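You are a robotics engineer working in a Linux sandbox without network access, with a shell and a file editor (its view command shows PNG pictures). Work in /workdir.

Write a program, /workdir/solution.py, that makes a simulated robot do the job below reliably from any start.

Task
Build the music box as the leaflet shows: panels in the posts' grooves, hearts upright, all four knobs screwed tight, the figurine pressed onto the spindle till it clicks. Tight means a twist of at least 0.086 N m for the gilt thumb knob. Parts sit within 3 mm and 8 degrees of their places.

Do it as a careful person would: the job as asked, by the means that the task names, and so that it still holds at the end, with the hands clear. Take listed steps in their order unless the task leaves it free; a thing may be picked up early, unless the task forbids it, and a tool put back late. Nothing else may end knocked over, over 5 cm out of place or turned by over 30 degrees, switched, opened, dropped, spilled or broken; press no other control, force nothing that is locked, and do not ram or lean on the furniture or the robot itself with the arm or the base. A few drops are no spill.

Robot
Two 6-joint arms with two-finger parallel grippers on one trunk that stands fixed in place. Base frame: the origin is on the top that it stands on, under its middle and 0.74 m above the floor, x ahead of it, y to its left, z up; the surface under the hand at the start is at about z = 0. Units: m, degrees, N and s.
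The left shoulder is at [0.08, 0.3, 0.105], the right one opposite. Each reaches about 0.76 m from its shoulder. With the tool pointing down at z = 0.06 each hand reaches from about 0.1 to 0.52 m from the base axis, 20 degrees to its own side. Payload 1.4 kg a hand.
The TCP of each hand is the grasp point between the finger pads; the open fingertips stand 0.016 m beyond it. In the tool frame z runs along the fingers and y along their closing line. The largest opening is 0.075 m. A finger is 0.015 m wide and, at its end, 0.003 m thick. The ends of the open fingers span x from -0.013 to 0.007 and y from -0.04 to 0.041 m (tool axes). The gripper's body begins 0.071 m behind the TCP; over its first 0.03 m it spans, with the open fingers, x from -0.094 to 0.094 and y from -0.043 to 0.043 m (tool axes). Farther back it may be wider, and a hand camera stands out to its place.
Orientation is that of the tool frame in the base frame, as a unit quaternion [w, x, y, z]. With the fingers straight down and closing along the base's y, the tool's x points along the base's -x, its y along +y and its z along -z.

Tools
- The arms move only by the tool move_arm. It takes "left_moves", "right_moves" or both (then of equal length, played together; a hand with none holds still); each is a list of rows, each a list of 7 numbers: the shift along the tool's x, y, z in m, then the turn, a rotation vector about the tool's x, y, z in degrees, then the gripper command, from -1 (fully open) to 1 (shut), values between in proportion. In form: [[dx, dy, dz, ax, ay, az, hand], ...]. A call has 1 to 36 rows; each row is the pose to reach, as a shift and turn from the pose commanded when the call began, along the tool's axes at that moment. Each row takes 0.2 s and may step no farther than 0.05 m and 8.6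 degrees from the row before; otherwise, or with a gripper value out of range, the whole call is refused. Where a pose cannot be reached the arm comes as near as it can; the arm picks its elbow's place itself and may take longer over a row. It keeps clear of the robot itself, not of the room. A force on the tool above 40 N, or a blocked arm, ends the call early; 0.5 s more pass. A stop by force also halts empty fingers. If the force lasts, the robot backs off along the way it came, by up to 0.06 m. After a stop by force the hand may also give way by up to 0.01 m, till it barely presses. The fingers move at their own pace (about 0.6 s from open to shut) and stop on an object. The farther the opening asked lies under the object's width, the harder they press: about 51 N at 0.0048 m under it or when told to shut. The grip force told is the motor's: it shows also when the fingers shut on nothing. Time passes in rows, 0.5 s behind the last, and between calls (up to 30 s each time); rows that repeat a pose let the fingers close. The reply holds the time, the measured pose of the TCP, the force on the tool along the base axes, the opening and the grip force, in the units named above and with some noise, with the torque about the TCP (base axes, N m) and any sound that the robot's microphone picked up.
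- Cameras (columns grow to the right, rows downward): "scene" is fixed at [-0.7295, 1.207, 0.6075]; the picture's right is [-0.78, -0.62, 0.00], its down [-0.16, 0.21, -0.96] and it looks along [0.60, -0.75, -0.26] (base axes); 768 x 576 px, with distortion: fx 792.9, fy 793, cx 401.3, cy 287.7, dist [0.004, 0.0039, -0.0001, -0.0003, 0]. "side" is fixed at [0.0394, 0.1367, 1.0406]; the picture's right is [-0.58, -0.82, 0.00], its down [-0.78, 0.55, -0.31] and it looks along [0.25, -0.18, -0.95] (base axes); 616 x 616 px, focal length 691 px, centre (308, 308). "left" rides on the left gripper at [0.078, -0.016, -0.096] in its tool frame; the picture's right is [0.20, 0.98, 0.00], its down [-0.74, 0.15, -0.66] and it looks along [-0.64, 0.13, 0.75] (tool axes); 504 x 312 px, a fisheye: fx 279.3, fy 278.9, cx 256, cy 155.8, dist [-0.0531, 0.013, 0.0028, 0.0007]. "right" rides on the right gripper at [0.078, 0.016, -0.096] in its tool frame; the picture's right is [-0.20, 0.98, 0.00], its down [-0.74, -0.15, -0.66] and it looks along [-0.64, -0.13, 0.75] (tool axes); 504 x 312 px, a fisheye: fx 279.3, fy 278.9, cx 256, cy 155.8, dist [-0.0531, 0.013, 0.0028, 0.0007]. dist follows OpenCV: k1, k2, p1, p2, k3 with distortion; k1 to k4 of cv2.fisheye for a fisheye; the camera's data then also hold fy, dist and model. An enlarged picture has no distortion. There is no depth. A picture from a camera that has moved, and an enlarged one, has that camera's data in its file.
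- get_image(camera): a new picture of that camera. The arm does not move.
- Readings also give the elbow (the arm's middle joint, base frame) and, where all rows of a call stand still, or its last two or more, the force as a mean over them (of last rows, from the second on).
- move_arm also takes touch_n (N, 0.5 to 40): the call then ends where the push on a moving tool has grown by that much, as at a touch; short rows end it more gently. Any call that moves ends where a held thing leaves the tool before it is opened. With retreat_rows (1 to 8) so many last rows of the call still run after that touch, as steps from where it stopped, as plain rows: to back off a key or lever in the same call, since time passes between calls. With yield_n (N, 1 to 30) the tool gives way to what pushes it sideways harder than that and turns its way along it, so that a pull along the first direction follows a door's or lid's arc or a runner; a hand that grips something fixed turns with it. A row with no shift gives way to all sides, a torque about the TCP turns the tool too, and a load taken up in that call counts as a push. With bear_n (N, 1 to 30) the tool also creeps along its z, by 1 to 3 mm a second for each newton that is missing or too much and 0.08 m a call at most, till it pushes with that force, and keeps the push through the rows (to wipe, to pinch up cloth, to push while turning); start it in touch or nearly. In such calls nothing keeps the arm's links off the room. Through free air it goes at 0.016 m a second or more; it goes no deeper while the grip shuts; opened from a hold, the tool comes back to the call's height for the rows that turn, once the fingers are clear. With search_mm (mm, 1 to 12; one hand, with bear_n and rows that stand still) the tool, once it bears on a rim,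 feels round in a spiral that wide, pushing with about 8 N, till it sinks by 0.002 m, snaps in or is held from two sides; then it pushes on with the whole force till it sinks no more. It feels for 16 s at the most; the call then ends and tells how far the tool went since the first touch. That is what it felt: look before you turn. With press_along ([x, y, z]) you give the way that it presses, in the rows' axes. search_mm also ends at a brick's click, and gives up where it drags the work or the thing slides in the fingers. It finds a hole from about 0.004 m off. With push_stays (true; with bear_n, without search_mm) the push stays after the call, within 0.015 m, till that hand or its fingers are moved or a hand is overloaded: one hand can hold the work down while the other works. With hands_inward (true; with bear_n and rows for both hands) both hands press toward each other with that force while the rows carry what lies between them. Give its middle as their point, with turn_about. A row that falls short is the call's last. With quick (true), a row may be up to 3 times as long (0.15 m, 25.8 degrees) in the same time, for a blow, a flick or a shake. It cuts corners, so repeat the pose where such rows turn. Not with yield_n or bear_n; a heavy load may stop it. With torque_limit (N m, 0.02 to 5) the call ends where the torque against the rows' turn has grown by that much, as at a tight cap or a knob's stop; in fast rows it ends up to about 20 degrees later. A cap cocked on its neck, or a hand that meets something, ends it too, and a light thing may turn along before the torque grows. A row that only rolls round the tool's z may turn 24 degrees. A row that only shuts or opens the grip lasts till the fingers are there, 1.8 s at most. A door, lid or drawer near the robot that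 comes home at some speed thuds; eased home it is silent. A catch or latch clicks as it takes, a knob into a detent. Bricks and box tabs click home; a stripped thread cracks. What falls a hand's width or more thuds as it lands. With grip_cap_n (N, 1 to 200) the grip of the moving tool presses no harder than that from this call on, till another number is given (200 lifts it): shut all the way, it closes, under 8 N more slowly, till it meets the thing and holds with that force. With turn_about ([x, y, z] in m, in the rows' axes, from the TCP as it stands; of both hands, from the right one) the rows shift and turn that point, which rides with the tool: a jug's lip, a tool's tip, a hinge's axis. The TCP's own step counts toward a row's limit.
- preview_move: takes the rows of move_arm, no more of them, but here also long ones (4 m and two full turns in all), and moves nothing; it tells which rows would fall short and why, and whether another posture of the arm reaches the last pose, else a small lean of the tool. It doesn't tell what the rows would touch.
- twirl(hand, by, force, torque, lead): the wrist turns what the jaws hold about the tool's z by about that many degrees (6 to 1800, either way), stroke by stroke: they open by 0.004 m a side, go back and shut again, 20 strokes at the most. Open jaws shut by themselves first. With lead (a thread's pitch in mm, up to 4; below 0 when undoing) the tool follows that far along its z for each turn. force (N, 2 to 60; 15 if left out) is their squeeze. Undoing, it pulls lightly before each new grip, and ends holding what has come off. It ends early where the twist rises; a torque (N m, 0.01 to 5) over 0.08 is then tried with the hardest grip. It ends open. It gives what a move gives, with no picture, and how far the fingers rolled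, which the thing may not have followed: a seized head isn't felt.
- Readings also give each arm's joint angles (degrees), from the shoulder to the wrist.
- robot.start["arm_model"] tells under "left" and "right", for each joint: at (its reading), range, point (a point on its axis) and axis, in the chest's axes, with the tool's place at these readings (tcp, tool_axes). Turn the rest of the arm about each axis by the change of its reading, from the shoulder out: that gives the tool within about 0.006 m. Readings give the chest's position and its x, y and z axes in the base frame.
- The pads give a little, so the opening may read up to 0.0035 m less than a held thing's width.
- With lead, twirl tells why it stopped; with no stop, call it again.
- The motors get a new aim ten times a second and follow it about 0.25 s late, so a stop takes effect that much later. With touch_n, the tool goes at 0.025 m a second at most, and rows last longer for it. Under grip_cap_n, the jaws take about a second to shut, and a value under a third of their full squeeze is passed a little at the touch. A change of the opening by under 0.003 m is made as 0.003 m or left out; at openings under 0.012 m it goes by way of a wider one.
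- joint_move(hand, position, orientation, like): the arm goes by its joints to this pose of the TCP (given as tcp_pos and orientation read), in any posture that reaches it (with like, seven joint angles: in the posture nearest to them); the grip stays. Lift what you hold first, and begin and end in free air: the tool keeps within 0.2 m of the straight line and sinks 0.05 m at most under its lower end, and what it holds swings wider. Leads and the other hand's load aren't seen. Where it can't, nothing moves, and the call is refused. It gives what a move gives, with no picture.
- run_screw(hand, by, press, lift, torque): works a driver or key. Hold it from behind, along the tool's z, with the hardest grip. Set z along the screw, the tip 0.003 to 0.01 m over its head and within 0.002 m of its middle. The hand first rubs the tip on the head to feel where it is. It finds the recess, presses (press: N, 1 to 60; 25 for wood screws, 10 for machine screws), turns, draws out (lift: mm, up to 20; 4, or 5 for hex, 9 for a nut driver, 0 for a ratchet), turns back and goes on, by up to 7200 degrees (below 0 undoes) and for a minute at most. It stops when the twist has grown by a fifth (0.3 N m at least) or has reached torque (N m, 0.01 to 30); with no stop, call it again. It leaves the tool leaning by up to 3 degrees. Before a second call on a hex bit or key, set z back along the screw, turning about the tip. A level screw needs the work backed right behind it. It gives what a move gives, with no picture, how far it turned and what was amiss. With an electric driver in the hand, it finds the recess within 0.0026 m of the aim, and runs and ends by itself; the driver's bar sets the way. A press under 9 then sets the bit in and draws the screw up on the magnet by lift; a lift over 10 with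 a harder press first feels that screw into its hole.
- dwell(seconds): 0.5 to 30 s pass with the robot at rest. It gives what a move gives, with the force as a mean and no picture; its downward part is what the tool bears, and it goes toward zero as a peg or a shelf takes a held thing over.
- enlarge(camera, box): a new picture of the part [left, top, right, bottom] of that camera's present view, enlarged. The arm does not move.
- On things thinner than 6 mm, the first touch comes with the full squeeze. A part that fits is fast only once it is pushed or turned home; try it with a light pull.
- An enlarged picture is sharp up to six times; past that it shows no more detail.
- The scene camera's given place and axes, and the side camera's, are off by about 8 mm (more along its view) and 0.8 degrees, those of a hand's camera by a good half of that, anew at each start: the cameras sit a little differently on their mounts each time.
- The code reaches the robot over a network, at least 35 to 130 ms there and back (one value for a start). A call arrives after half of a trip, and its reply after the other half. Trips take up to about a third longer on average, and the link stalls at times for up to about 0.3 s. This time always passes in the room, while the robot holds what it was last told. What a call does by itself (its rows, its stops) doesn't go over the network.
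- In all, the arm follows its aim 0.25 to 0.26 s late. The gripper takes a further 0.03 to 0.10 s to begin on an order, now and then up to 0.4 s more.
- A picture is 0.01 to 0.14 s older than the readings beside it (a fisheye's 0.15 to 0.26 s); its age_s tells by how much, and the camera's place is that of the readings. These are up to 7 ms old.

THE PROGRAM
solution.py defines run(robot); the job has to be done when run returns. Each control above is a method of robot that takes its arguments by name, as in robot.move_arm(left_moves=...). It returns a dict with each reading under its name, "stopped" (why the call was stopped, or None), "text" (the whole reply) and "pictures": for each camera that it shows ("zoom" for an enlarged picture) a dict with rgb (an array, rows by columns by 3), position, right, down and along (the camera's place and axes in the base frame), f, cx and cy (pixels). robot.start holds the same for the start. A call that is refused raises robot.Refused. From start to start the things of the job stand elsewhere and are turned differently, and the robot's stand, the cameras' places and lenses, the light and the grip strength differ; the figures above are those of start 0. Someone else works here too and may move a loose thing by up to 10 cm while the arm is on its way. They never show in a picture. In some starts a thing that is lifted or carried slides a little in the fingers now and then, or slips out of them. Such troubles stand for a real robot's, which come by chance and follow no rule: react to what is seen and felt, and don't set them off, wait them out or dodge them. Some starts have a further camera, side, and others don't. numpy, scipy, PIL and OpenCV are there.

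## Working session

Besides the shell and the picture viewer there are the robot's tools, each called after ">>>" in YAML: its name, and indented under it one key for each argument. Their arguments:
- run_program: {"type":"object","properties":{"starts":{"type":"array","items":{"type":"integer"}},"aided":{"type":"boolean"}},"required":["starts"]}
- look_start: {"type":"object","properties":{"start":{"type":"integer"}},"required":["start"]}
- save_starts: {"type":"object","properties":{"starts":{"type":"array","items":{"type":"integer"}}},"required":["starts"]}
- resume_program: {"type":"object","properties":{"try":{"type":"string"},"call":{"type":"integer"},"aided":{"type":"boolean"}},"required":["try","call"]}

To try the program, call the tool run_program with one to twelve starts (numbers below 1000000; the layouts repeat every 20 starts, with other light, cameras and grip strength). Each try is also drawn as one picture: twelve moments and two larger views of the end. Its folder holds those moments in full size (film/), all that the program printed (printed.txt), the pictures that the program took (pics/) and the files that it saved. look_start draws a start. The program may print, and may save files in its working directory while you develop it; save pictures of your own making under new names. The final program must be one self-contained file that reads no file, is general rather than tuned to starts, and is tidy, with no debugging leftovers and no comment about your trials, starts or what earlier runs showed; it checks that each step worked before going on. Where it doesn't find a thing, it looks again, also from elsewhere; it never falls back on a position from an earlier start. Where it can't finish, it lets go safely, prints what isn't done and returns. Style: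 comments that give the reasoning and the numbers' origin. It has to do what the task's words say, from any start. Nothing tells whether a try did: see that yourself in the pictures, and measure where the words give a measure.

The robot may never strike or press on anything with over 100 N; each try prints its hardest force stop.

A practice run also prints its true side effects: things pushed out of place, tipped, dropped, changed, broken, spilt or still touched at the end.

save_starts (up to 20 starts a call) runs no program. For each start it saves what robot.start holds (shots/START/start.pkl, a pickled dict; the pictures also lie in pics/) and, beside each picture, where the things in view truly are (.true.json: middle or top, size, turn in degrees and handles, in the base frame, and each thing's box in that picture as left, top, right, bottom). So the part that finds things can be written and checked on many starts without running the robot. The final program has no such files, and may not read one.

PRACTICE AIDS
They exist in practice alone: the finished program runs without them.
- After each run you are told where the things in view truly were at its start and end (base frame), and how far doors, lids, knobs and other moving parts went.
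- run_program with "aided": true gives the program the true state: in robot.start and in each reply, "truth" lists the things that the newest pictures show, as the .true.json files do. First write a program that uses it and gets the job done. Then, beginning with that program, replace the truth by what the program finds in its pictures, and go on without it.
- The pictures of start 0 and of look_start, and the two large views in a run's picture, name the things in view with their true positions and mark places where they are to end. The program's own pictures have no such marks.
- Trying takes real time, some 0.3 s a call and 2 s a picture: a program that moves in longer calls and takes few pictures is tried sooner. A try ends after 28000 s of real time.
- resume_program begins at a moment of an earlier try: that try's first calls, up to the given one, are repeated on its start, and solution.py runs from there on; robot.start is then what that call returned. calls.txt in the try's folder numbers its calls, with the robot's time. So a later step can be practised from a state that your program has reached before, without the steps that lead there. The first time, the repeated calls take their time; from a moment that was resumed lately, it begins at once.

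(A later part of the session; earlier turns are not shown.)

```bash
cd /workdir; cat src/a_base.py src/b_view.py
```

```text
import functools
import itertools

import cv2
import numpy as np
from scipy.spatial import ConvexHull
from scipy.spatial.transform import Rotation

MM, DEG = 1e-3, np.pi / 180
EX, EY, EZ = np.eye(3)


class Trouble(Exception):
    """A step went wrong; the job looks again and repeats the step."""


# ---------------------------------------------------------------------------------------------
# Poses are 4 x 4 matrices; most helpers also take stacks of them.

def rot(v):
    v = np.asarray(v, float)
    return Rotation.from_rotvec(v.reshape(-1, 3)).as_matrix().reshape(v.shape[:-1] + (3, 3))


def rotvec(R):
    return Rotation.from_matrix(R.reshape(-1, 3, 3)).as_rotvec().reshape(R.shape[:-1])


def pose(R=np.eye(3), p=(0, 0, 0)):
    R, p = np.asarray(R, float), np.asarray(p, float)
    T = np.zeros(np.broadcast_shapes(R.shape[:-2], p.shape[:-1]) + (4, 4))
    T[..., :3, :3], T[..., :3, 3], T[..., 3, 3] = R, p, 1
    return T


def spin(axis, angle, p=(0, 0, 0)):
    """The pose at p that is turned about axis number 0, 1 or 2."""
    T = pose(p=np.zeros(np.shape(angle) + (3,)) + p)
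    i, j = (axis + 1) % 3, (axis + 2) % 3
    T[..., i, i] = T[..., j, j] = np.cos(angle)
    T[..., j, i] = np.sin(angle)
    T[..., i, j] = -T[..., j, i]
    return T


def inv(T):
    R = np.swapaxes(T[..., :3, :3], -1, -2)
    return pose(R, -(R @ T[..., :3, 3:])[..., 0])


def apply(T, points):
    return points @ np.swapaxes(T[..., :3, :3], -1, -2) + T[..., None, :3, 3]


def moved(T, shift):
    return pose(p=shift) @ T


def nudged(T, d):
    """T shifted by d[:3] and turned about its own origin by d[3:], both in the outer axes."""
    return pose(rot(d[..., 3:]) @ T[..., :3, :3], T[..., :3, 3] + d[..., :3])


def gap(A, B):
    """The d for which nudged(A, d) is B."""
    turn = rotvec(B[..., :3, :3] @ np.swapaxes(A[..., :3, :3], -1, -2))
    return np.concatenate([B[..., :3, 3] - A[..., :3, 3], turn], -1)


def norm(v):
    return np.linalg.norm(v, axis=-1)


def unit(v):
    return v / np.maximum(norm(v), 1e-12)[..., None]


def angle_between(a, b):
    return np.arccos(np.clip((unit(a) * unit(b)).sum(-1), -1, 1))


def spread(shift, turn):
    """Six standard deviations of a pose from one for the shift and one for the turn."""
    return np.repeat([shift, turn], 3)


# ---------------------------------------------------------------------------------------------
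# The readings are degrees off, but the project board carries a 10 mm grid from which a picture
# tells its camera's place to about 0.1 mm. So the world frame is the board's: the origin lies on
# the table under the board's middle (where the plinth is fixed), x points away from the robot.

MAT_Z = 18 * MM
MAT_HALF = np.array([160, 420]) * MM
PITCH = 10 * MM
# How boldly each grid line is printed (0 to 9), from -150 to 150 mm in x and from -410 to 410 mm
# in y. The pattern tells the lines apart.
BOLDNESS = [np.array([int(c) for c in text], float) for text in (
    '9555595555955559555595555955559',
    '29695295863947749378492685925868147680367812588214783147840368412595214852138631387')]


def sample(image, uv, mode=cv2.INTER_LINEAR):
    """The image's values at pixel positions of any shape; zero outside."""
    flat = np.clip(uv.reshape(-1, 2), -9, 4000).astype(np.float32)
    padded = np.pad(flat, ((0, 1024 - len(flat) % 1024), (0, 0))).reshape(-1, 1024, 2)
    values = cv2.remap(image, padded, None, mode).reshape((-1,) + image.shape[2:])
    return values[:len(flat)].reshape(uv.shape[:-1] + image.shape[2:])


class View:
    """An undistorted picture and its camera's pose T in the world (z along the view)."""

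    def __init__(self, picture, T):
        self.rgb = np.ascontiguousarray(picture['rgb'][..., :3], np.uint8)
        self.f = picture['f']
        self.centre = np.array([picture['cx'], picture['cy']]) - 0.5
        self.size = np.array(self.rgb.shape[1::-1])
        self.T = T
        self.information = self.tints = self.clear = None
        self.soft = cv2.GaussianBlur(self.rgb.astype(np.float32), (0, 0), 0.8)
        r, g, b = np.moveaxis(self.soft + 4, -1, 0)
        self.blue = ((b > 1.1 * r) & (b > 1.03 * g) & (b > 35)).astype(np.uint8)
        self.board_colour = np.log(np.median(self.soft[self.blue > 0], 0) + 2) if self.blue.any() else None
        self.light = np.log(self.rgb[..., :2].astype(np.float32).sum(2) + 10)
        self.slope = [cv2.Sobel(self.soft, -1, 1 - k, k, scale=1 / 8) for k in (0, 1)]
        # An edge counts from about 2 % of the brightness per pixel; grid lines and shadows on
        # the board do not count.
        self.gain = (1 - cv2.erode(self.blue, np.ones((3, 3), np.uint8))) / (0.02 * norm(self.soft) + 1.5)

    @property
    def eye(self):
        return self.T[:3, 3]

    def project(self, points):
        local = (points - self.eye) @ self.T[:3, :3]
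        return local[..., :2] / np.maximum(local[..., 2:], 1e-4) * self.f + self.centre

    def inside(self, uv, border=2):
        return ((uv >= border) & (uv <= self.size - 1 - border)).all(-1)

    def rays(self, uv):
        """Directions through pixels, in the camera's axes."""
        return np.concatenate([(uv - self.centre) / self.f, np.ones(uv.shape[:-1] + (1,))], -1)

    def on_level(self, uv, z):
        d = self.rays(np.asarray(uv, float)) @ self.T[:3, :3].T
        return self.eye + d * ((z - self.eye[2]) / np.minimum(d[..., 2:], -1e-3))


def grid_points(view):
    """Points on thin bright lines in the blue: rays, normals of their lines' planes, weights."""
    g = cv2.GaussianBlur(view.light, (0, 0), 1.1 if view.f < 650 else 1.8)
    d1, d2 = np.float32([[-0.5, 0, 0.5]]), np.float32([[1, -2, 1]])
    gx, gy, xx, yy = (cv2.filter2D(g, -1, k) for k in (d1, d1.T, d2, d2.T))
    xy = cv2.filter2D(gx, -1, d1.T)
    root = np.hypot(xx - yy, 2 * xy)
    across, along = (xx + yy - root) / 2, (xx + yy + root) / 2
    angle = 0.5 * np.arctan2(2 * xy, xx - yy) + np.pi / 2
    n = np.stack([np.cos(angle), np.sin(angle)], -1)
    to_crest = n * (-(gx * n[..., 0] + gy * n[..., 1]) / np.minimum(across, -1e-9))[..., None]
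    mask = cv2.erode(view.blue, np.ones((5, 5), np.uint8), borderValue=0) > 0
    mask &= (across < (-0.004 if view.f < 650 else -0.002)) & (abs(along) < -0.4 * across)
    mask &= (abs(to_crest) < 0.55).all(-1)
    rays = view.rays(np.argwhere(mask)[:, ::-1] + to_crest[mask].astype(float))
    tangents = np.c_[-n[mask][:, 1], n[mask][:, 0], np.zeros(len(rays))]
    return rays, unit(np.cross(rays, tangents)), np.minimum(-across[mask], 0.04).astype(float)


def line_axes(planes, R):
    """Per point: the world axis that is constant along its line, and the misfit of that."""
    tilt = abs(planes @ R.T)[:, :2]
    return tilt.argmax(1), tilt.min(1)


def grid_rotation(view, rays, planes, weight):
    """The camera's rotation that makes the lines run along x and y."""
    R = view.T[:3, :3]
    for scale in (0.25, 0.15, 0.1, 0.07, 0.05, 0.035, 0.025):
        run = np.eye(3)[1 - line_axes(planes, R)[0]]
        e, J = (planes @ R.T * run).sum(1), np.cross(planes @ R.T, run)
        w = weight / (1 + (e / scale) ** 2) ** 2
        R = rot(-np.linalg.solve(J.T @ (J * w[:, None]) + 1e-4 * np.eye(3), J.T @ (w * e))) @ R
    # One pixel's direction is biased by a degree or two; connected pieces of line are not.
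    axis, misfit = line_axes(planes, R)
    pixel = np.round(rays[:, :2] * view.f + view.centre).astype(int)
    piece = np.zeros(len(rays), int)
    for a in (0, 1):
        mine = (axis == a) & (misfit < 0.12)
        image = np.zeros(view.blue.shape, np.uint8)
        image[pixel[mine, 1], pixel[mine, 0]] = 1
        piece[mine] = 2 * cv2.connectedComponents(image)[1][pixel[mine, 1], pixel[mine, 0]] + a
    keep = (piece > 0) & (np.bincount(piece)[piece] >= 6)
    rays, across, weight, piece = unit(rays[keep]), np.eye(3)[axis[keep]], weight[keep], piece[keep]

    def mean(x):
        return (np.bincount(piece, x) / np.maximum(np.bincount(piece), 1))[piece]

    for _ in range(6 if keep.sum() > 100 else 0):
        d = rays @ R.T
        a, z = (d * across).sum(1), -d[:, 2]
        J = np.cross(d, (across * z[:, None] + EZ * a[:, None]) / (a * a + z * z)[:, None])
        terms = np.stack([t - mean(t) for t in (np.arctan2(a, z), *J.T)], 1)
        terms *= np.hypot(a, z)[:, None] * view.f
        e, J = terms[:, 0], terms[:, 1:]
        w = weight / (1 + mean(e * e) / 0.2 ** 2) ** 2
        R = rot(-np.linalg.solve(J.T @ (J * w[:, None]) + np.eye(3), J.T @ (w * e))) @ R
    return R


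def grid_position(view, R, rays, planes, weight):
    """The camera's height from the lines' spacing, and its x and y up to whole squares."""
    axis, misfit = line_axes(planes, R)
    d = rays @ R.T
    slope = d[:, :2] / np.maximum(-d[:, 2:], 1e-3)
    w = weight * (misfit < 0.12) * np.exp(-norm(slope - np.median(slope, 0)) ** 2 / 0.18)
    heights = (view.eye[2] - MAT_Z) * np.linspace(0.8, 1.2, 161)
    waves = [np.exp(2j * np.pi / PITCH * np.outer(heights, slope[axis == a, a])) @ w[axis == a]
             for a in (0, 1)]
    best = (abs(waves[0]) + abs(waves[1])).argmax()
    phase = -np.angle([waves[0][best], waves[1][best]]) / (2 * np.pi) * PITCH
    return np.r_[phase + np.round((view.eye[:2] - phase) / PITCH) * PITCH, heights[best] + MAT_Z]


def grid_refine(view, T, rays, planes, weight):
    """Fits the camera to the nearest grid lines. Gives the pose and its information matrix, or
    None where the lines do not fit."""
    axis, misfit = line_axes(planes, T[:3, :3])
    keep = (misfit < 0.12) & ((unit(rays) @ T[2, :3]) < -0.35)
    if keep.sum() < 300:
        return None
    rays, across, weight = rays[keep], np.eye(3)[axis[keep]], weight[keep]
    weight = weight / weight.mean()
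    off_middle = norm(unit(rays) - unit(np.median(rays, 0)))
    start, stay = T, np.diag(spread(4 * MM, 1 * DEG) ** -2.0)
    for reach, scale in ((0.25, 2.5), (0.3, 1.5), (0.4, 1), (0.6, 0.6), (3, 0.4), (3, 0.3), (3, 0.3)):
        d, height = rays @ T[:3, :3].T, T[2, 3] - MAT_Z
        a, own = (d * across).sum(1), across @ T[:3, 3]
        line = np.round((own - height * a / d[:, 2]) / PITCH) * PITCH
        n = across * height + EZ * (line - own)[:, None]
        # Residuals in units of 1/350 rad (a pixel of a wide picture), whatever the zoom.
        to_pixels = 350 / norm((n @ T[:3, :3])[:, :2])
        e = (n * d).sum(1) * to_pixels
        J = np.c_[-across[:, :2] * d[:, 2:], a, np.cross(d, n)] * to_pixels[:, None]
        w = weight / (1 + (e / scale) ** 2) ** 2 * np.exp(-(off_middle / reach) ** 2 / 2)
        # Neighbouring points share their errors: about a hundred count as one with 0.3 px.
        H = J.T @ (J * w[:, None]) / 9
        T = nudged(T, -np.linalg.solve(H + stay, J.T @ (w * e) / 9 + stay @ gap(start, T)))
    good = abs(e) < 0.5
    enough = min(good @ across[:, 0], good @ across[:, 1]) > 80
    return (T, H) if enough and np.average(good, weights=weight) > 0.65 else None


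def grid_squares(view, T, doubt):
    """Shifts T by the whole squares that best suit the lines' boldness, the board's outline and
    the expected place, which is good to about `doubt`."""
    expected, view.T = view.T, T
    shifts = np.arange(-25, 26)
    lines = np.arange(-70, 71)
    clean = cv2.erode(view.blue, np.ones((3, 3), np.uint8))
    score = []
    for a in (0, 1):
        points = np.zeros((len(lines), len(lines), 7, 3)) + MAT_Z
        points[..., a] = lines[:, None, None] * PITCH + np.array([-4, -3, -0.8, 0, 0.8, 3, 4]) * MM
        points[..., 1 - a] = (lines[:, None] + 0.5) * PITCH
        uv = view.project(points)
        ok = sample(clean, uv, cv2.INTER_NEAREST).all(2) & (norm(uv[:, :, 0] - uv[:, :, -1]) > 7)
        contrast = sample(view.light, uv) @ np.array([-3, -3, 4, 4, 4, -3, -3])
        seen = np.flatnonzero(ok.sum(1) >= 3)
        bold = np.array([np.median(contrast[i, ok[i]]) for i in seen])
        pattern = np.pad(BOLDNESS[a], 100)
        s = -0.5 * ((T[a, 3] + shifts * PITCH - expected[a, 3]) / doubt) ** 2
        for k, shift in enumerate(shifts if len(seen) >= 5 else ()):
            printed = pattern[lines[seen] + shift + len(pattern) // 2]
            likeness = unit(bold - bold.mean()) @ unit(printed - printed.mean())
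            s[k] -= min(len(seen), 16) / 2 * np.log(1.05 - max(likeness, 0) ** 2)
        # Blue beyond the board's edge, or none shortly before it, speaks against a shift.
        points[..., a] += PITCH / 2
        uv = view.project(points[:, :, 3])
        blue = sample(view.blue, uv, cv2.INTER_NEAREST).sum(1) >= 3
        on_board = abs((lines + 0.5 + shifts[:, None]) * PITCH) < MAT_HALF[a]
        near_blue = view.inside(uv)[:, sample(clean, uv, cv2.INTER_NEAREST).any(0)].sum(1) >= 6
        score.append(s - 2.0 * (~on_board @ (1.0 * blue)) - 1.0 * (on_board @ (1.0 * (near_blue & ~blue))))
    view.T = expected
    return moved(T, [shifts[s.argmax()] * PITCH for s in score] + [0])


def locate(view, doubt):
    """Replaces the view's expected camera pose by the measured one, if the grid is seen well."""
    points = grid_points(view)
    if len(points[0]) < 400:
        return False
    found = grid_refine(view, view.T, *points) if doubt < 2 * MM else None
    if found is None:
        R = grid_rotation(view, *points)
        found = grid_refine(view, pose(R, grid_position(view, R, *points)), *points)
        if found is None:
            return False
        found = grid_squares(view, found[0], max(doubt, 3 * MM)), found[1]
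    if norm(found[0][:3, 3] - view.eye) > 4 * doubt + 4 * MM:
        return False
    view.T, view.information = found
    return True
```

```bash
cd /workdir; cat src/c_arm.py
```

```text
# ---------------------------------------------------------------------------------------------
# The arms. Lengths and limits are those of robot.start["arm_model"], whose third joint is a dummy.

REAL_JOINTS = [0, 1, 3, 4, 5, 6]
LOW = np.array([-148, -88, 2, -88, 2, -118]) * DEG
HIGH = np.array([173, 118, 175, 88, 178, 118]) * DEG
UPPER_ARM, FOREARM, WRIST = 0.264, np.array([-0.06, 0, 0.245]), 0.074
HAND = np.array([0.044, 0, 0.1663])  # the TCP from the wrist's middle: it is off the roll axis
FULL_OPENING = 75 * MM
ROW_TIME = 0.2
# Per joint, from comparing commands, readings and pictures: how far the aim must lead before
# friction lets go (a first guess, then learnt), half the backlash, and the wrist's extra lag.
FRICTION = np.array([0.35, 1.0, 1.3, 0.85, 0.7, 0.7]) * DEG
BACKLASH = np.array([0.12, 0, 0, 0.04, 0.08, 0.08]) * DEG
EXTRA_LAG = np.array([0, 0, 0, 0.12, 0.12, 0.12])
# What is calibrated at each start, with its standard deviation: the base's place and turn, the
# joints' zeros, their sag under the hand's weight, their scale, and the camera's mount.
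UNKNOWNS = np.r_[0.15, 0.15, 6 * MM, 1 * DEG, 1 * DEG, 8 * DEG, 0, np.full(5, 2.5 * DEG),
                 np.array([0, 2, 3, 3, 6, 10]) * DEG, np.full(6, 0.4 * DEG), spread(4 * MM, 0.6 * DEG)]
BASE, ZERO, SAG, SCALE, MOUNT = slice(0, 6), slice(6, 12), slice(12, 18), slice(18, 24), slice(24, 30)
MID_POSTURE = np.array([0, 20, 80, 50, 90, 0]) * DEG
DOWN = np.diag([-1.0, 1, -1, 1])  # fingers down, closing along y


def links(side, q):
    """The six links' frames and the tool's, from the foot of the first joint."""
    steps = [spin(2, side * q[..., 0], (0, 0, 0.105)), spin(1, q[..., 1], (0.02, 0, 0)),
             spin(1, q[..., 2], (0, 0, UPPER_ARM)), spin(1, q[..., 3], FOREARM),
             spin(0, side * (q[..., 4] - np.pi / 2), (0, 0, WRIST)), spin(2, side * q[..., 5]),
             pose(p=HAND)]
    return list(itertools.accumulate(steps, np.matmul))


def joint_axes(side, frames):
    return np.stack([f[..., :3, a] * s for f, a, s in
                     zip(frames, (2, 1, 1, 1, 0, 2), (side, 1, 1, 1, side, side))], -2)


def jacobian(side, frames, point):
    """Rows: how the point shifts and the tool turns with each joint."""
    axes = joint_axes(side, frames)
    arms = point[..., None, :] - np.stack([f[..., :3, 3] for f in frames[:6]], -2)
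    return np.concatenate([np.cross(axes, arms), axes], -1)


def joints_for(side, T):
    """Closed-form joint angles for a tool pose; a pose out of reach gives a straight elbow."""
    wrist = T[..., :3, 3] - T[..., :3, :3] @ HAND
    heading = np.arctan2(wrist[..., 1], wrist[..., 0])
    M = spin(2, -heading) @ T
    pitch = np.arctan2(M[..., 0, 2], M[..., 2, 2])
    x = norm(wrist[..., :2]) - 0.02 - WRIST * np.sin(pitch)
    z = wrist[..., 2] - 0.105 - WRIST * np.cos(pitch)
    length = norm(FOREARM)
    bend = np.arccos(np.clip((x * x + z * z - UPPER_ARM ** 2 - length ** 2) / (2 * UPPER_ARM * length), -1, 1))
    shoulder = np.arctan2(x, z) - np.arctan2(length * np.sin(bend), UPPER_ARM + length * np.cos(bend))
    elbow = bend - np.arctan2(FOREARM[0], FOREARM[2])
    return np.stack([side * heading, shoulder, elbow, (pitch - shoulder - elbow + np.pi) % (2 * np.pi) - np.pi,
                     np.pi / 2 - side * np.arcsin(np.clip(M[..., 1, 2], -1, 1)),
                     side * np.arctan2(M[..., 1, 0], M[..., 1, 1])], -1)


def slack(q):
    """The least distance to a joint's end. The elbow is straight at 14 degrees, and near that the
    arm cannot be steered, so 30 degrees count as its end."""
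    return np.minimum(np.minimum(q - LOW, HIGH - q).min(-1), q[..., 2] - 30 * DEG)


def camera_pose(picture):
    R = np.array([picture['right'], picture['down'], picture['along']], float).T
    return pose(Rotation.from_matrix(R).as_matrix(), picture['position'])


class Arm:
    """One arm: calibrates itself from its pictures and moves to true world poses."""

    def __init__(self, robot, name):
        self.robot, self.name = robot, name
        self.side = 1 if name == 'right' else -1
        self.foot = pose(p=(0.06, -0.3 * self.side, 0))
        self.lens = robot.start['pictures'][name]
        self.x = np.zeros(len(UNKNOWNS))
        self.x[:3] = self.foot[:3, 3] - (0.32, -0.05, 0)  # the board lies ahead, between the arms
        self.x_first = self.x.copy()
        self.covariance = np.diag(UNKNOWNS ** 2)
        self.samples, self.board_colours = [], []
        self.fix = None
        self.link = None
        self.read(robot.start)
        self.mount = inv(self.read_pose) @ camera_pose(self.lens)
        self.aim, self.aim_known = self.motor.copy(), False
        self.lead = {1: FRICTION.copy(), -1: -FRICTION}
        self.opening = FULL_OPENING
        self.grip_cap = None
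        self.held = None

    def read(self, reply):
        """Takes in a reply. The joint angles and the tool's pose are rounded in different ways,
        so together they tell the motors' angles best."""
        w, x, y, z = reply[self.name + '_orientation']
        self.read_pose = pose(Rotation.from_quat([x, y, z, w]).as_matrix(), reply[self.name + '_tcp_pos'])
        q = np.array(reply[self.name + '_joint angles'])[REAL_JOINTS] * DEG
        frames = links(self.side, q)
        weight = 1 / spread(0.12 * MM, 0.045 * DEG)
        J = jacobian(self.side, frames, frames[6][:3, 3]) * weight
        miss = gap(self.foot @ frames[6], self.read_pose) * weight
        self.motor = q + np.linalg.solve(J @ J.T + np.eye(6) / (0.04 * DEG) ** 2, J @ miss)
        self.link = np.clip(self.motor if self.link is None else self.link,
                            self.motor - BACKLASH, self.motor + BACKLASH)
        self.width = reply[self.name + '_gripper_width']
        self.force = np.array(reply.get(self.name + '_mean force', reply[self.name + '_ft_force']))

    # ----- the calibrated model

    def bend(self, q, x):
        """True less read joint angles."""
        frames = links(self.side, q)
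        lever = -jacobian(self.side, frames, frames[5][..., :3, 3] + 0.07 * frames[5][..., :3, 2])[..., 2]
        return x[..., ZERO] + x[..., SAG] * lever + x[..., SCALE] * np.sin(q - MID_POSTURE)

    def frames(self, q, x=None):
        x = self.x if x is None else x
        base = nudged(np.eye(4), x[..., BASE])
        return [base @ f for f in links(self.side, q + self.bend(q, x))]

    def camera_on_tool(self, x=None):
        return nudged(self.mount, (self.x if x is None else x)[..., MOUNT])

    def local_fix(self, near):
        """What the model missed in the last picture; it fades over some centimetres."""
        if self.fix is None:
            return np.zeros(6)
        away = gap(self.fix[0], near) / spread(80 * MM, 25 * DEG)
        return self.fix[1] * np.exp(-(away * away).sum(-1, keepdims=True))

    def tool(self, q=None):
        T = self.frames(self.link if q is None else q)[6]
        return nudged(T, self.local_fix(T))

    def solve(self, T):
        """The joint readings at which the tool truly is at T."""
        true = joints_for(self.side, inv(nudged(np.eye(4), self.x[BASE])) @ nudged(T, -self.local_fix(T)))
        return true - self.bend(true - self.bend(true - self.x[ZERO], self.x), self.x)

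    def calibrate(self, extra=None):
        """Least squares over the located pictures. `extra` gives further whitened residuals."""
        self.extra = extra or getattr(self, 'extra', None)
        chosen = self.samples[:12] + self.samples[12:][-40:]
        q, seen, whiten = (np.array(part) for part in zip(*chosen))
        free = np.flatnonzero(UNKNOWNS)
        for _ in range(3 if len(chosen) < 6 else 1):
            xs = np.tile(self.x, (len(free) + 1, 1))
            xs[np.arange(len(free)) + 1, free] += 1e-5
            cameras = self.frames(q, xs[:, None])[6] @ self.camera_on_tool(xs[:, None])
            r = (whiten @ gap(seen, cameras)[..., None])[..., 0]
            r = (r / np.sqrt(1 + (norm(r[0]) / 6) ** 2 * (len(chosen) > 5))[:, None]).reshape(len(xs), -1)
            r = np.c_[r, (xs - self.x_first)[:, free] / UNKNOWNS[free]]
            if self.extra:
                r = np.c_[r, self.extra(self.camera_on_tool(xs))]
            J = (r[1:] - r[0]) / 1e-5
            self.covariance[np.ix_(free, free)] = covariance = np.linalg.inv(J @ J.T)
            self.x[free] -= covariance @ J @ r[0]

    def doubt(self):
        """How far off the camera's predicted place may be."""
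        xs = self.x + np.eye(len(self.x)) * 1e-5
        places = (self.frames(self.link, xs)[6] @ self.camera_on_tool(xs))[:, :3, 3]
        J = (places - (self.frames(self.link)[6] @ self.camera_on_tool())[:3, 3]) / 1e-5
        return np.sqrt(np.linalg.eigvalsh(J.T @ self.covariance @ J)[-1] + (0.5 * MM) ** 2)

    def look(self, point=None, radius=None):
        """A located picture: a wide one, or one of what lies within `radius` of a world point."""
        expected = self.tool() @ self.camera_on_tool()
        middle, half = np.array([0.0, -0.3]), 0.85
        if point is not None:
            local = apply(inv(expected), np.array([point]))[0]
            middle = np.clip(local[:2] / max(local[2], 0.02), (-0.7, -0.55), (0.7, 0.5))
            half = np.clip(radius * norm(local) / max(local[2], 0.02) ** 2, 0.2, 0.85)
        # The box is given in the fisheye's pixels; its width sets the square that comes back.
        ends = middle + np.array([[-half, 0], [0, 0], [half, 0]])
        theta = np.arctan(norm(ends))
        bent = theta * (1 + sum(k * theta ** (2 * i + 2) for i, k in enumerate(self.lens['dist'])))
        uv = unit(ends) * bent[:, None] * self.lens['f'] + (self.lens['cx'], self.lens['cy'])
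        height, width = self.lens['rgb'].shape[:2]
        row = int(np.clip(uv[1, 1], 12, height - 12))
        box = [int(max(uv[0, 0], 0)), row - 10, int(min(uv[2, 0], width)), row + 10]
        view = View(self.robot.enlarge(camera=self.name, box=box)['pictures']['zoom'], expected)
        view.hand = self  # DEV
        if locate(view, self.doubt()):
            # The model is good to about 0.4 mm and 0.1 degrees; the picture adds its own doubt.
            model = np.diag(spread(0.35 * MM, 0.09 * DEG) ** 2)
            noise = np.linalg.inv(view.information + 1e-3 * np.eye(6))
            self.samples.append((self.link.copy(), view.T, np.linalg.cholesky(np.linalg.inv(model + noise)).T))
            self.calibrate()
            plain = self.frames(self.link)[6]
            camera = plain @ self.camera_on_tool()
            view.T = nudged(camera, 4 * model @ np.linalg.solve(4 * model + noise, gap(camera, view.T)))
            self.fix = plain, gap(plain, view.T @ inv(self.camera_on_tool()))
        if view.blue.mean() > 0.15:
            self.board_colours.append(view.board_colour)
        view.board_colour = np.median(self.board_colours or [np.log([95, 113, 132])], 0)
        view.tool, view.width = self.tool(), self.width
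        DEV.saw(view, expected)  # DEV
        return view

    # ----- moving

    def send(self, aims, opening=None, **options):
        """Plays rows of commanded joint angles. Gives the reason for a stop, or None."""
        if opening is not None:
            self.opening = opening
        aims = np.clip(np.reshape(aims, (-1, 6)), LOW + 0.3 * DEG, HIGH - 0.3 * DEG)
        # Rows may be 50 mm and 8.6 degrees long; longer ones are split.
        while True:
            chain = np.vstack([self.aim, aims])
            poses = links(self.side, chain)[6]
            steps = gap(poses[:-1], poses[1:])
            parts = 1 + np.maximum(norm(steps[:, :3]) / 0.048, norm(steps[:, 3:]) / (8.3 * DEG)).astype(int)
            if parts.max() == 1:
                break
            aims = np.vstack([np.linspace(a, b, n + 1)[1:] for a, b, n in zip(chain, aims, parts)])
        for first in range(0, len(aims), 36):
            batch = aims[first:first + 36]
            local = inv(links(self.side, self.aim)[6]) @ links(self.side, batch)[6]
            rows = np.c_[local[:, :3, 3], rotvec(local[:, :3, :3]) / DEG,
                         np.full(len(batch), np.clip(1 - 2 * self.opening / FULL_OPENING, -1, 1))]
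            reply = self.robot.move_arm(**{self.name + '_moves': rows.tolist()}, **options)
            self.read(reply)
            self.reply = reply
            self.aim = batch[-1].copy()
            if reply['stopped']:
                self.lose_aim()
                return reply['stopped']
        return None

    def lose_aim(self):
        """After a stop the command is somewhere near the arm; regain_aim settles it."""
        self.aim, self.aim_known = self.motor.copy(), False

    def regain_aim(self):
        """In free air: one absolute move, to where the arm is, makes the command known again."""
        if not self.aim_known:
            T = self.foot @ links(self.side, self.aim)[6]
            x, y, z, w = Rotation.from_matrix(T[:3, :3]).as_quat()
            like = np.insert(self.aim / DEG, 2, 0)
            try:
                self.read(self.robot.joint_move(hand=self.name, position=T[:3, 3].tolist(),
                                                orientation=[w, x, y, z], like=like.tolist()))
                self.aim_known = True
            except self.robot.Refused:
                pass

    def follow(self, path, rest=2, learn=True, **options):
        """Takes the links through rows of joint angles. Each joint's aim leads it by its friction
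        and backlash in the way it is going, and the wrist's also by its lag."""
        path = np.vstack([self.link, np.reshape(path, (-1, 6))])
        aims, way, anchor = [], np.zeros(6), self.link.copy()
        for before, q in zip(path, path[1:]):
            going = abs(q - anchor) > 0.02 * DEG
            way, anchor = np.where(going, np.sign(q - anchor), way), np.where(going, q, anchor)
            lead = np.where(way > 0, self.lead[1], self.lead[-1]) + way * BACKLASH
            # A joint that is to stand still is eased off, or it would creep.
            steady = np.where(way == 0, self.motor + 0.6 * (self.aim - self.motor), q + lead)
            aims.append(steady + (q - before) * EXTRA_LAG / ROW_TIME)
        stopped = self.send(aims + [steady] * rest, **options)
        if not stopped:
            self.link = np.clip(self.link - way * BACKLASH * (abs(self.motor - path[-2]) > 4 * BACKLASH),
                                self.motor - BACKLASH, self.motor + BACKLASH)
            for sign in (1, -1) if learn and rest and self.aim_known else ():
                needed = sign * np.clip(sign * (self.aim - self.motor), 0.2 * FRICTION, 2.2 * FRICTION)
                self.lead[sign] = np.where(way == sign, needed, self.lead[sign])
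        return stopped

    def line(self, T, speed, start=None):
        """Rows of joint angles that take the tool straight to T."""
        start = self.tool() if start is None else start
        d = gap(start, T)
        rows = int(np.ceil(max(norm(d[:3]), 0.15 * norm(d[3:])) / (speed * ROW_TIME) + 1e-6))
        return self.solve(nudged(start, d * np.linspace(0, 1, rows + 1)[1:, None]))

    def miss(self, T, point):
        """How far a point that rides with the tool is from where it would be at T, and the turn."""
        now = self.tool()
        return apply(T, point[None])[0] - apply(now, point[None])[0], gap(now, T)[3:]

    def settle(self, T, within=0.5 * MM, point=np.zeros(3), turn=0.6 * DEG, tries=6):
        """Corrects from the readings till a point on the tool is where it belongs."""
        for left in range(tries, -1, -1):
            shift, twist = self.miss(T, point)
            if norm(shift) < within and norm(twist) < turn:
                return True
            if not left:
                return False
            frames = self.frames(self.link)
            J = jacobian(self.side, frames, apply(frames[6], point[None])[0])
            step = self.solve(T) - self.link
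            # The wrist is slow and sticky: small errors of it are made up by the big joints.
            step[3:] *= abs(step[3:]) > 0.45 * turn
            step[:3] = np.linalg.solve(J[:3, :3].T, shift - step[3:] @ J[3:, :3])
            step[:3] *= abs(step[:3]) * norm(J[:3, :3]) > 0.25 * within
            if self.follow(self.link + step, rest=1 + int(step[3:].any())):
                return False

    def fingers(self, opening, cap=None):
        """Moves the fingers alone; the call lasts till they are there."""
        options = {} if cap in (None, self.grip_cap) else {'grip_cap_n': cap}
        self.grip_cap = cap or self.grip_cap
        return self.send([self.aim], opening, **options)
```

```bash
cd /workdir; cat src/d_shape.py src/e_parts.py
```

```text
# ---------------------------------------------------------------------------------------------
# Shapes. A solid is a stack of rings (in mm) with a colour; a shape is a few solids.

GREEN, BRASS, CREAM, PINK, DARK, OTHER = range(6)


def oblong(x, y, corner=0.0):
    """A rectangle's outline with rounded corners, anticlockwise."""
    a = (np.arange(4)[:, None] + np.linspace(0, 1, 6 if corner else 1)) * np.pi / 2
    middles = np.array([[1, 1], [-1, 1], [-1, -1], [1, -1]]) * (x / 2 - corner, y / 2 - corner)
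    return (middles[:, None] + corner * np.stack([np.cos(a), np.sin(a)], -1)).reshape(-1, 2)


def prism(outline, low, high, chamfer=0.0, at=(0, 0)):
    outline = np.asarray(outline, float)
    n = unit(np.roll(outline, -1, 0) - outline) @ np.array([[0, -1], [1, 0]])
    before = np.roll(n, 1, 0)
    inner = outline - chamfer * (n + before) / (1 + (n * before).sum(1, keepdims=True))
    layers = [(inner, low), (outline, low + chamfer), (outline, high - chamfer), (inner, high)]
    return np.array([np.c_[ring + at, np.full(len(ring), z)] for ring, z in layers[::1 if chamfer else 3]])


def lathe(*profile, at=(0, 0), sides=32):
    """A round solid from (radius, z) or (radius along x, radius along y, z), bottom first."""
    a = np.arange(sides) * 2 * np.pi / sides
    return np.array([np.c_[p[0] * np.cos(a) + at[0], p[-2] * np.sin(a) + at[1], np.full(sides, p[-1])]
                     for p in profile])


def hole(radius, z, at=(0, 0)):
    """A hole's mouth, as a flat disc just clear of the face that it lies in."""
    return lathe((radius, z - 0.03), (radius, z + 0.03), at=at, sides=16)


class Shape:
    """Faces for hiding, points on edges for fitting, and points on faces for colour and room."""

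    def __init__(self, *solids, spacing=2.0):
        self.solids = [rings * MM for _, rings in solids]
        faces, edges = [], []
        for (colour, _), rings in zip(solids, self.solids):
            ends = [np.broadcast_to(r.mean(0), r[None].shape) for r in (rings[0], rings[-1])]
            a = np.concatenate([ends[0], rings, ends[1]])
            b = np.roll(a, -1, 1)
            quads = np.stack([a[:-1], b[:-1], b[1:], a[1:]], 2)
            n = np.cross(quads[:, :, 2] - quads[:, :, 0], quads[:, :, 3] - quads[:, :, 1])
            n[[0, -1]] = n[[0, -1]].sum(1, keepdims=True)
            n = unit(n)
            faces.append((quads.reshape(-1, 4, 3), n.reshape(-1, 3), np.full(n.size // 3, colour)))
            edges.append(np.stack([a[1:-1], b[1:-1], n[:-1], n[1:]], 2).reshape(-1, 4, 3))
            edges.append(np.stack([a[1:-2], a[2:-1], n[1:-1], np.roll(n, 1, 1)[1:-1]], 2).reshape(-1, 4, 3))
        self.quads, self.normals, colours = (np.concatenate(part) for part in zip(*faces))
        self.corners = np.concatenate([rings.reshape(-1, 3) for rings in self.solids])
        self.middle = (self.corners.min(0) + self.corners.max(0)) / 2
        self.radius = norm(self.corners - self.middle).max()

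        edges = np.concatenate(edges)
        edges = edges[norm(edges[:, 1] - edges[:, 0]) > 0.2 * MM]
        count = np.ceil(norm(edges[:, 1] - edges[:, 0]) / (spacing * MM)).astype(int)
        share = np.concatenate([(np.arange(c) + 0.5) / c for c in count])[:, None]
        start, end, self.left, self.right = np.moveaxis(np.repeat(edges, count, 0), 1, 0)
        self.edge, self.run = start + share * (end - start), (end - start) / np.repeat(count, count)[:, None]
        self.sharp = (self.left * self.right).sum(1) < np.cos(40 * DEG)

        bend = np.cumsum(norm(self.run) * norm(self.left - self.right))
        self.outer = np.searchsorted(bend, (np.arange(70) + 0.5) / 70 * bend[-1])  # likely on the outline

        # Evenly by area, at low-discrepancy places within the faces.
        q = self.quads
        area = np.cumsum(norm(np.cross(q[:, 2] - q[:, 0], q[:, 3] - q[:, 1])))
        k = np.arange(400) + 0.5
        face = np.searchsorted(area, k * 0.6180340 % 1 * area[-1])
        s, t = (k * 0.7548777 % 1)[:, None], (k * 0.5698403 % 1)[:, None]
        q = q[face]
        t = np.where(norm(q[:, 1:2] - q[:, :1]) < 1e-9, t ** 0.5, t)
        t = np.where(norm(q[:, 3:] - q[:, 2:3]) < 1e-9, t ** 2, t)
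        self.skin = (1 - t) * ((1 - s) * q[:, 0] + s * q[:, 1]) + t * ((1 - s) * q[:, 3] + s * q[:, 2])
        self.skin_normal, self.skin_colour = self.normals[face], colours[face]

    def hides(self, T, eye, points, slack=0.4 * MM):
        """Which world points this shape, at pose T, hides from the eye."""
        back = inv(T)
        eye, points = apply(back, eye[None])[0], apply(back, points)
        rays, to_middle = points - eye, self.middle - eye
        length = norm(rays)
        near = (norm(np.cross(rays, to_middle)) < self.radius * length) & (length > norm(to_middle) - self.radius)
        hidden = np.zeros(len(points), bool)
        if near.any():
            quads = self.quads - eye
            offset = (quads[:, 0] * self.normals).sum(1)
            quads, normals, offset = quads[offset < 0], self.normals[offset < 0], offset[offset < 0]
            rays = rays[near].astype(np.float32)
            behind = rays @ normals.T.astype(np.float32) < offset - slack
            for k in range(4):
                behind &= rays @ np.cross(quads[:, k], quads[:, k - 1]).T.astype(np.float32) >= 0
            hidden[near] = behind.any(1)
        return hidden


def unhidden(view, points, things):
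    """Which points the view shows, given (shape, pose) pairs that may stand in the way."""
    shown = view.inside(view.project(points), 3)
    for shape, T in things:
        shown[shown] = ~shape.hides(T, view.eye, points[shown])
    return shown


def edge_matches(view, shape, T, others, reach):
    """For the edge points that the view shows: their places on the shape, their weights, the
    lines' normals in the picture, and the picture's edges within `reach` across each line."""
    to_eye = apply(inv(T), view.eye[None])[0] - shape.edge
    left, right = (shape.left * to_eye).sum(1) > 0, (shape.right * to_eye).sum(1) > 0
    # Outlines count fully; creases may show no contrast, and count less.
    kind = (left != right) + 0.4 * (left & right & shape.sharp)
    index = np.flatnonzero(kind)
    index = index[unhidden(view, apply(T, shape.edge[index]), [(shape, T), *others])]
    uv = view.project(apply(T, shape.edge[index]))
    run = view.project(apply(T, shape.edge[index] + shape.run[index])) - uv
    along = unit(run)
    across = along @ np.array([[0, 1], [-1, 0]])
    scale = view.f / max(norm(apply(T, shape.middle[None])[0] - view.eye), 0.05)
    half = int(np.clip(reach * scale + 3, 4, 45))
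    steps = np.arange(-half - 1, half + 2)
    line = uv[:, None] + across[:, None] * steps[:, None]
    gx, gy = sample(view.slope[0], line), sample(view.slope[1], line)
    normal = norm(gx * across[:, None, :1] + gy * across[:, None, 1:])
    skew = norm(gx * along[:, None, :1] + gy * along[:, None, 1:])
    a, b, c = normal[:, :-2], normal[:, 1:-1], normal[:, 2:]
    place = steps[1:-1] + np.clip(0.5 * (c - a) / np.maximum(2 * b - a - c, 1e-6), -0.5, 0.5)
    strength = np.maximum(b - 1.5 * skew[:, 1:-1], 0) * (b >= a) * (b > c) * sample(view.gain, line[:, 1:-1])
    place += (uv * across).sum(1, keepdims=True)
    return shape.edge[index], kind[index] * norm(run), across, place, strength ** 2 / (1 + strength ** 2), scale


def fit(shape, T, views, doubt, reach=None, prior=None):
    """Moves a shape till its edges lie on the edges in the views, each given with the things that
    may hide it there. `doubt` is the covariance of the prior pose, about the shape's middle.
    Gives the pose, its covariance, and the share of the shown edges that were found."""
    centred = pose(p=shape.middle)
    prior, T = (T if prior is None else prior) @ centred, T @ centred
    stay = np.linalg.inv(doubt)
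    reach = reach or 2 * np.sqrt(np.diag(doubt)[:3].max())
    H, found, shown = stay, 0, 0
    for width in np.geomspace(max(reach, 0.6 * MM), 0.5 * MM, 2 + int(np.log2(max(reach / MM, 1)))):
        matches = [edge_matches(view, shape, T @ inv(centred), others, 1.5 * width) for view, others in views]
        for blur in width * np.array([0.6, 0.5, 0.4, 0.3]):
            H, pull, found, shown = stay.copy(), stay @ gap(T, prior), 0, 0
            for (view, _), (points, weight, across, place, strength, scale) in zip(views, matches):
                world = apply(T, points - shape.middle)
                uv, depth = view.project(world), (world - view.eye) @ view.T[:3, 2]
                off = place - (uv * across).sum(1, keepdims=True)
                sigma = max(blur * scale, 0.7)
                likely = strength * np.exp(-0.5 * (off / sigma) ** 2)
                total = likely.sum(1)
                sure = total / (total + 0.15)
                plane = np.c_[across * view.f, -((uv - view.centre) * across).sum(1)] @ view.T[:3, :3].T
                J = np.c_[plane, np.cross(world - T[:3, 3], plane)] / depth[:, None]
                # Some 12 pixels of edge count as one measurement; the model is good to 0.15 mm.
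                w = weight * sure / 12 / (0.5 * sigma ** 2 + (0.15 * MM * scale) ** 2)
                H += J.T @ (J * w[:, None])
                pull += J.T @ (w * (likely * off).sum(1) / np.maximum(total, 1e-9))
                near = strength * np.exp(-0.5 * (off / max(0.3 * MM * scale, 0.9)) ** 2)
                found, shown = found + weight @ near.max(1), shown + weight.sum()
            T = nudged(T, np.linalg.solve(H, pull))
    return T @ inv(centred), np.linalg.inv(H), found / (shown + 20)

# ---------------------------------------------------------------------------------------------
# The kit. All sizes are in mm and were measured in close pictures against the board's grid.
# A part's frame lies in the middle of its underside, with z up as it is built in.

CORNERS = np.array([[1, 1], [1, -1], [-1, -1], [-1, 1]])
RODS = CORNERS * (36, 48)
FLOOR, ROD_TOP, PIN_TOP = 30.4, 91.2, 40.2
POST_FOOT = FLOOR - 2  # the posts stand in shallow pockets
DECK_FOOT = POST_FOOT + 50
SPINDLE_TOP = FLOOR + 71


def grips(width, centre, beyond, leans, headings=(0, 180), cost=0.0):
    """Tool poses on a part. The jaws close across `centre`, and the fingertips reach `beyond` it.
    The tool leans about the closing line; at lean 0 it comes down the part's axis."""
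    heading, lean = np.array(list(itertools.product(headings, leans))).T * DEG
    T = spin(2, heading, np.array(centre) * MM) @ spin(1, lean) @ DOWN @ pose(p=(0, 0, (beyond - 16) * MM))
    return T, np.full(len(T), width * MM), np.full(len(T), cost)


def every(step, end=180):
    return np.arange(-end, min(end + 1, 180), step)


class Kind:
    """A kind of part: its shape, its telling colour, the orientations in which it rests, the
    turns after which it looks much the same, and the ways to hold it."""

    def __init__(self, name, shape, colour, rests, lookalikes, holds):
        self.name, self.shape, self.colour, self.lookalikes = name, shape, colour, lookalikes
        self.round = len(lookalikes) == 1
        self.rests = [pose(p=-apply(R, shape.middle[None])[0] * (1, 1, 0)
                           - apply(R, shape.corners)[:, 2].min() * EZ) @ R for R in rests]
        self.grips, self.widths, self.costs = (np.concatenate(part) for part in zip(*holds))


def lying(tilt, rolls):
    return list(spin(1, tilt * DEG) @ spin(2, np.array(rolls) * DEG))


def panel(name, length, *stand):
    # The edges are bare wood; the heart is printed on both faces, point down, on a cream disc.
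    a = np.arange(24) * np.pi / 12
    heart = np.c_[11.4 * np.sin(-a) ** 3, 24.2 + 9.5 * np.cos(a) - 3 * np.cos(2 * a) - 2 * np.cos(3 * a)]
    marks = [(colour, rings[..., [0, 2, 1]] * (1, -1, 1)) for y in (-1, 1) for colour, rings in
             ((OTHER, lathe((16.2, y * 2.03 - 0.02), (16.2, y * 2.03 + 0.02), at=(0, 23.4), sides=24)),
              (PINK, prism(heart, y * 2.08 - 0.02, y * 2.08 + 0.02)))]
    shape = Shape((PINK, prism(oblong(length, 4), 0, 46)), *marks, *stand)
    shape.skin_colour[abs(shape.skin_normal[:, 1]) < 0.5] = OTHER
    if stand:
        return Kind(name, shape, PINK, [pose()], [pose()], [grips(4, (0, 0, 36), 8, [0])])
    return Kind(name, shape, PINK, [pose(), spin(0, 90 * DEG)], [pose(), spin(1, np.pi)],
                [grips(4, (0, 0, 36), 8, every(7.5, 45))])


QUARTERS = (0, 90, 180, 270)
MOVEMENT = Kind('movement', Shape(
    (BRASS, prism(oblong(60, 38, 3.6), 0, 3.9, 0.4)), *[(OTHER, hole(2.6, 3.9, (x, 0))) for x in (-25.2, 25.2)],
    (BRASS, lathe((13, 3.9), (13, 22.1), (12.1, 23))), (OTHER, lathe((2.5, 23), (2.5, 70), (1.5, 71), sides=16)),
    (DARK, prism(oblong(6.2, 29.6), 3.9, 15.9, at=(16.6, 0))), (OTHER, prism(oblong(6.2, 29.6), 3.9, 15.9, at=(-16.6, 0)))),
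    BRASS, [pose()], lying(0, (0, 180)), [grips(26, (0, 0, 16), 6, every(7.5, 30))])
POST = Kind('post', Shape(
    (GREEN, prism([(-10, -10), (10, -10), (10, -2.35), (5.5, -2.35), (5.5, 2.35), (10, 2.35), (10, 10), (2.35, 10),
                   (2.35, 5.5), (-2.35, 5.5), (-2.35, 10), (-10, 10)], 0, 50, 0.7)),
    (OTHER, hole(3, 50)), (OTHER, hole(3, 0))),
    GREEN, [pose(), *lying(90, [0])], lying(0, QUARTERS),
    [grips(20, (0, 0, z), 7, np.array(leans), QUARTERS) for z, leans in
     ((34, every(10, 80)), (25, (-90, 90)), (16, 180 + every(10, 80)))])
LONG_PANEL, SHORT_PANEL = panel('long panel', 84), panel('short panel', 60)
DECK = Kind('deck', Shape(
    (CREAM, prism(oblong(126, 102, 8), 0, 5, 0.6)), *[(OTHER, hole(3.1, 5, at[::-1])) for at in RODS],
    (CREAM, lathe((21.9, 5), (21.9, 15.7), (21.1, 16.5))), (OTHER, hole(3.9, 16.5)), spacing=3),
    CREAM, [pose()], lying(0, (0, 90)), [grips(43.8, (0, 0, 11), 3, every(7.5, 30), every(15))])
KNOB = Kind('knob', Shape((BRASS, lathe((7, 0), (7, 7), (9.5, 7.05), (9.9, 7.5), (9.9, 16), (8.3, 18), (5.4, 19.3), (2, 20)))),
            BRASS, [pose()], [pose()], [grips(19.8, (0, 0, 11.5), 5, every(7.5, 45), every(15))])
FIGURINE = Kind('figurine', Shape(
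    (PINK, lathe((19.2, 0), (20, 0.8), (20, 10.2), (19.2, 11))), (OTHER, hole(2.8, 0)),
    (CREAM, lathe((16.4, 11), (16.6, 15), (15.2, 21), (13, 27), (9.7, 32), (8.2, 6.2, 34), (7.9, 6.2, 39), (9.4, 6.9, 45),
                  (11.8, 7.5, 51), (12.8, 6.4, 56), (10.7, 5, 59.5), (5.6, 4, 61), (4, 3.5, 63), sides=24))),
    PINK, [pose(), *lying(101, [90])], lying(0, (0, 45, 90, 135)),
    [grips(40, (0, 0, 6), 3.5, every(7.5, 15), every(15)), grips(40, (0, 0, 9), 2, every(10, 80), every(15), 0.5)])

PLINTH = Shape(
    (CREAM, prism(oblong(108.8, 132.8, 7.2), 18, 25.4)), (CREAM, prism(oblong(105.6, 129.6, 6.2), 25.4, FLOOR)),
    *[(BRASS, lathe((2.4, FLOOR), (2.4, ROD_TOP - 1.3), (1.5, ROD_TOP), at=at, sides=12)) for at in RODS],
    *[(BRASS, lathe((1.9, FLOOR), (1.9, PIN_TOP - 1.4), (0.8, PIN_TOP), at=(0, y), sides=12)) for y in (-25, 25)],
    *[(CREAM, prism(oblong(21.2, 21.2), FLOOR, FLOOR + 0.03, at=at)) for at in RODS],
    *[(OTHER, prism(oblong(9, 111.3), 18, 26, at=(x, 0))) for x in (-59.2, 59.2)],
    *[(OTHER, prism(oblong(87.7, 9), 18, 26, at=(0, y))) for y in (-71.2, 71.2)], spacing=3)
STAND_SOLID = OTHER, prism(oblong(110, 22), -0.4, 10.6)
STAND = Shape(STAND_SOLID, spacing=4)
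IN_STAND = {LONG_PANEL: panel('long panel', 84, STAND_SOLID), SHORT_PANEL: panel('short panel', 60, STAND_SOLID)}
LEAFLET_FOOT, LEAFLET_HALF = 0.178, 0.21  # an A3 sheet that leans back by 30 degrees, behind the board

# A finger's sections: z, x from and to, and its inner and outer face from the jaw's opening.
FINGER = np.array([(-66, -88, 7, 3.4, 27), (-56, -84, 7, 3.4, 26), (-48, -66, 7, 2.9, 22), (-38, -55, 7, 2.4, 17),
                   (-26, -43.7, 7, 1.7, 13), (-12, -30.6, 6.6, 1, 8), (-4, -24, 6.6, 0.5, 5.8), (15.5, -5.5, 6.3, -0.5, 2.9)])


@functools.lru_cache(None)
def finger_shape(opening_mm):
    """Both fingers, 0.7 mm stouter than they are: what lies next to their outline is not used."""
    half = opening_mm / 2
    return Shape(*[(DARK, np.array([[(x, y, z + 0.7) for x, y in ((x1 + 0.7, y1), (x0 - 0.7, y1), (x0 - 0.7, y0), (x1 + 0.7, y0))]
                                    for z, x0, x1, inner, outer in FINGER
                                    for y0, y1 in [sorted((side * (half + inner - 0.7), side * (half + outer + 0.7)))]]))
                   for side in (1, -1)], spacing=50)


@functools.lru_cache(None)
def hand_points(opening_mm):
    """Points on the fingers, on the body with the camera (the data sheet's box), and on the wrist."""
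    points = []
    for z in (16, 12, 7, 1, -6, -14, -23, -33, -44, -56):
        x0, x1, inner, outer = (np.interp(z, FINGER[:, 0], FINGER[:, k]) for k in range(1, 5))
        points += itertools.product(np.linspace(x0, x1, int((x1 - x0) / (6 if z > -20 else 12)) + 2),
                                    np.outer((1, -1), opening_mm / 2 + np.array([inner, outer])).ravel(), [z])
    points += itertools.product(np.linspace(-94, 94, 15), np.linspace(-43, 43, 7), [-68])
    points += itertools.product((-94, -44, 0, 50, 100), (-45, 0, 45), (-100, -125))
    points += [(-44 + 42 * np.cos(a), 42 * np.sin(a), z) for a in every(45) * DEG for z in (-160, -200, -250)]
    return np.array(points) * MM
```

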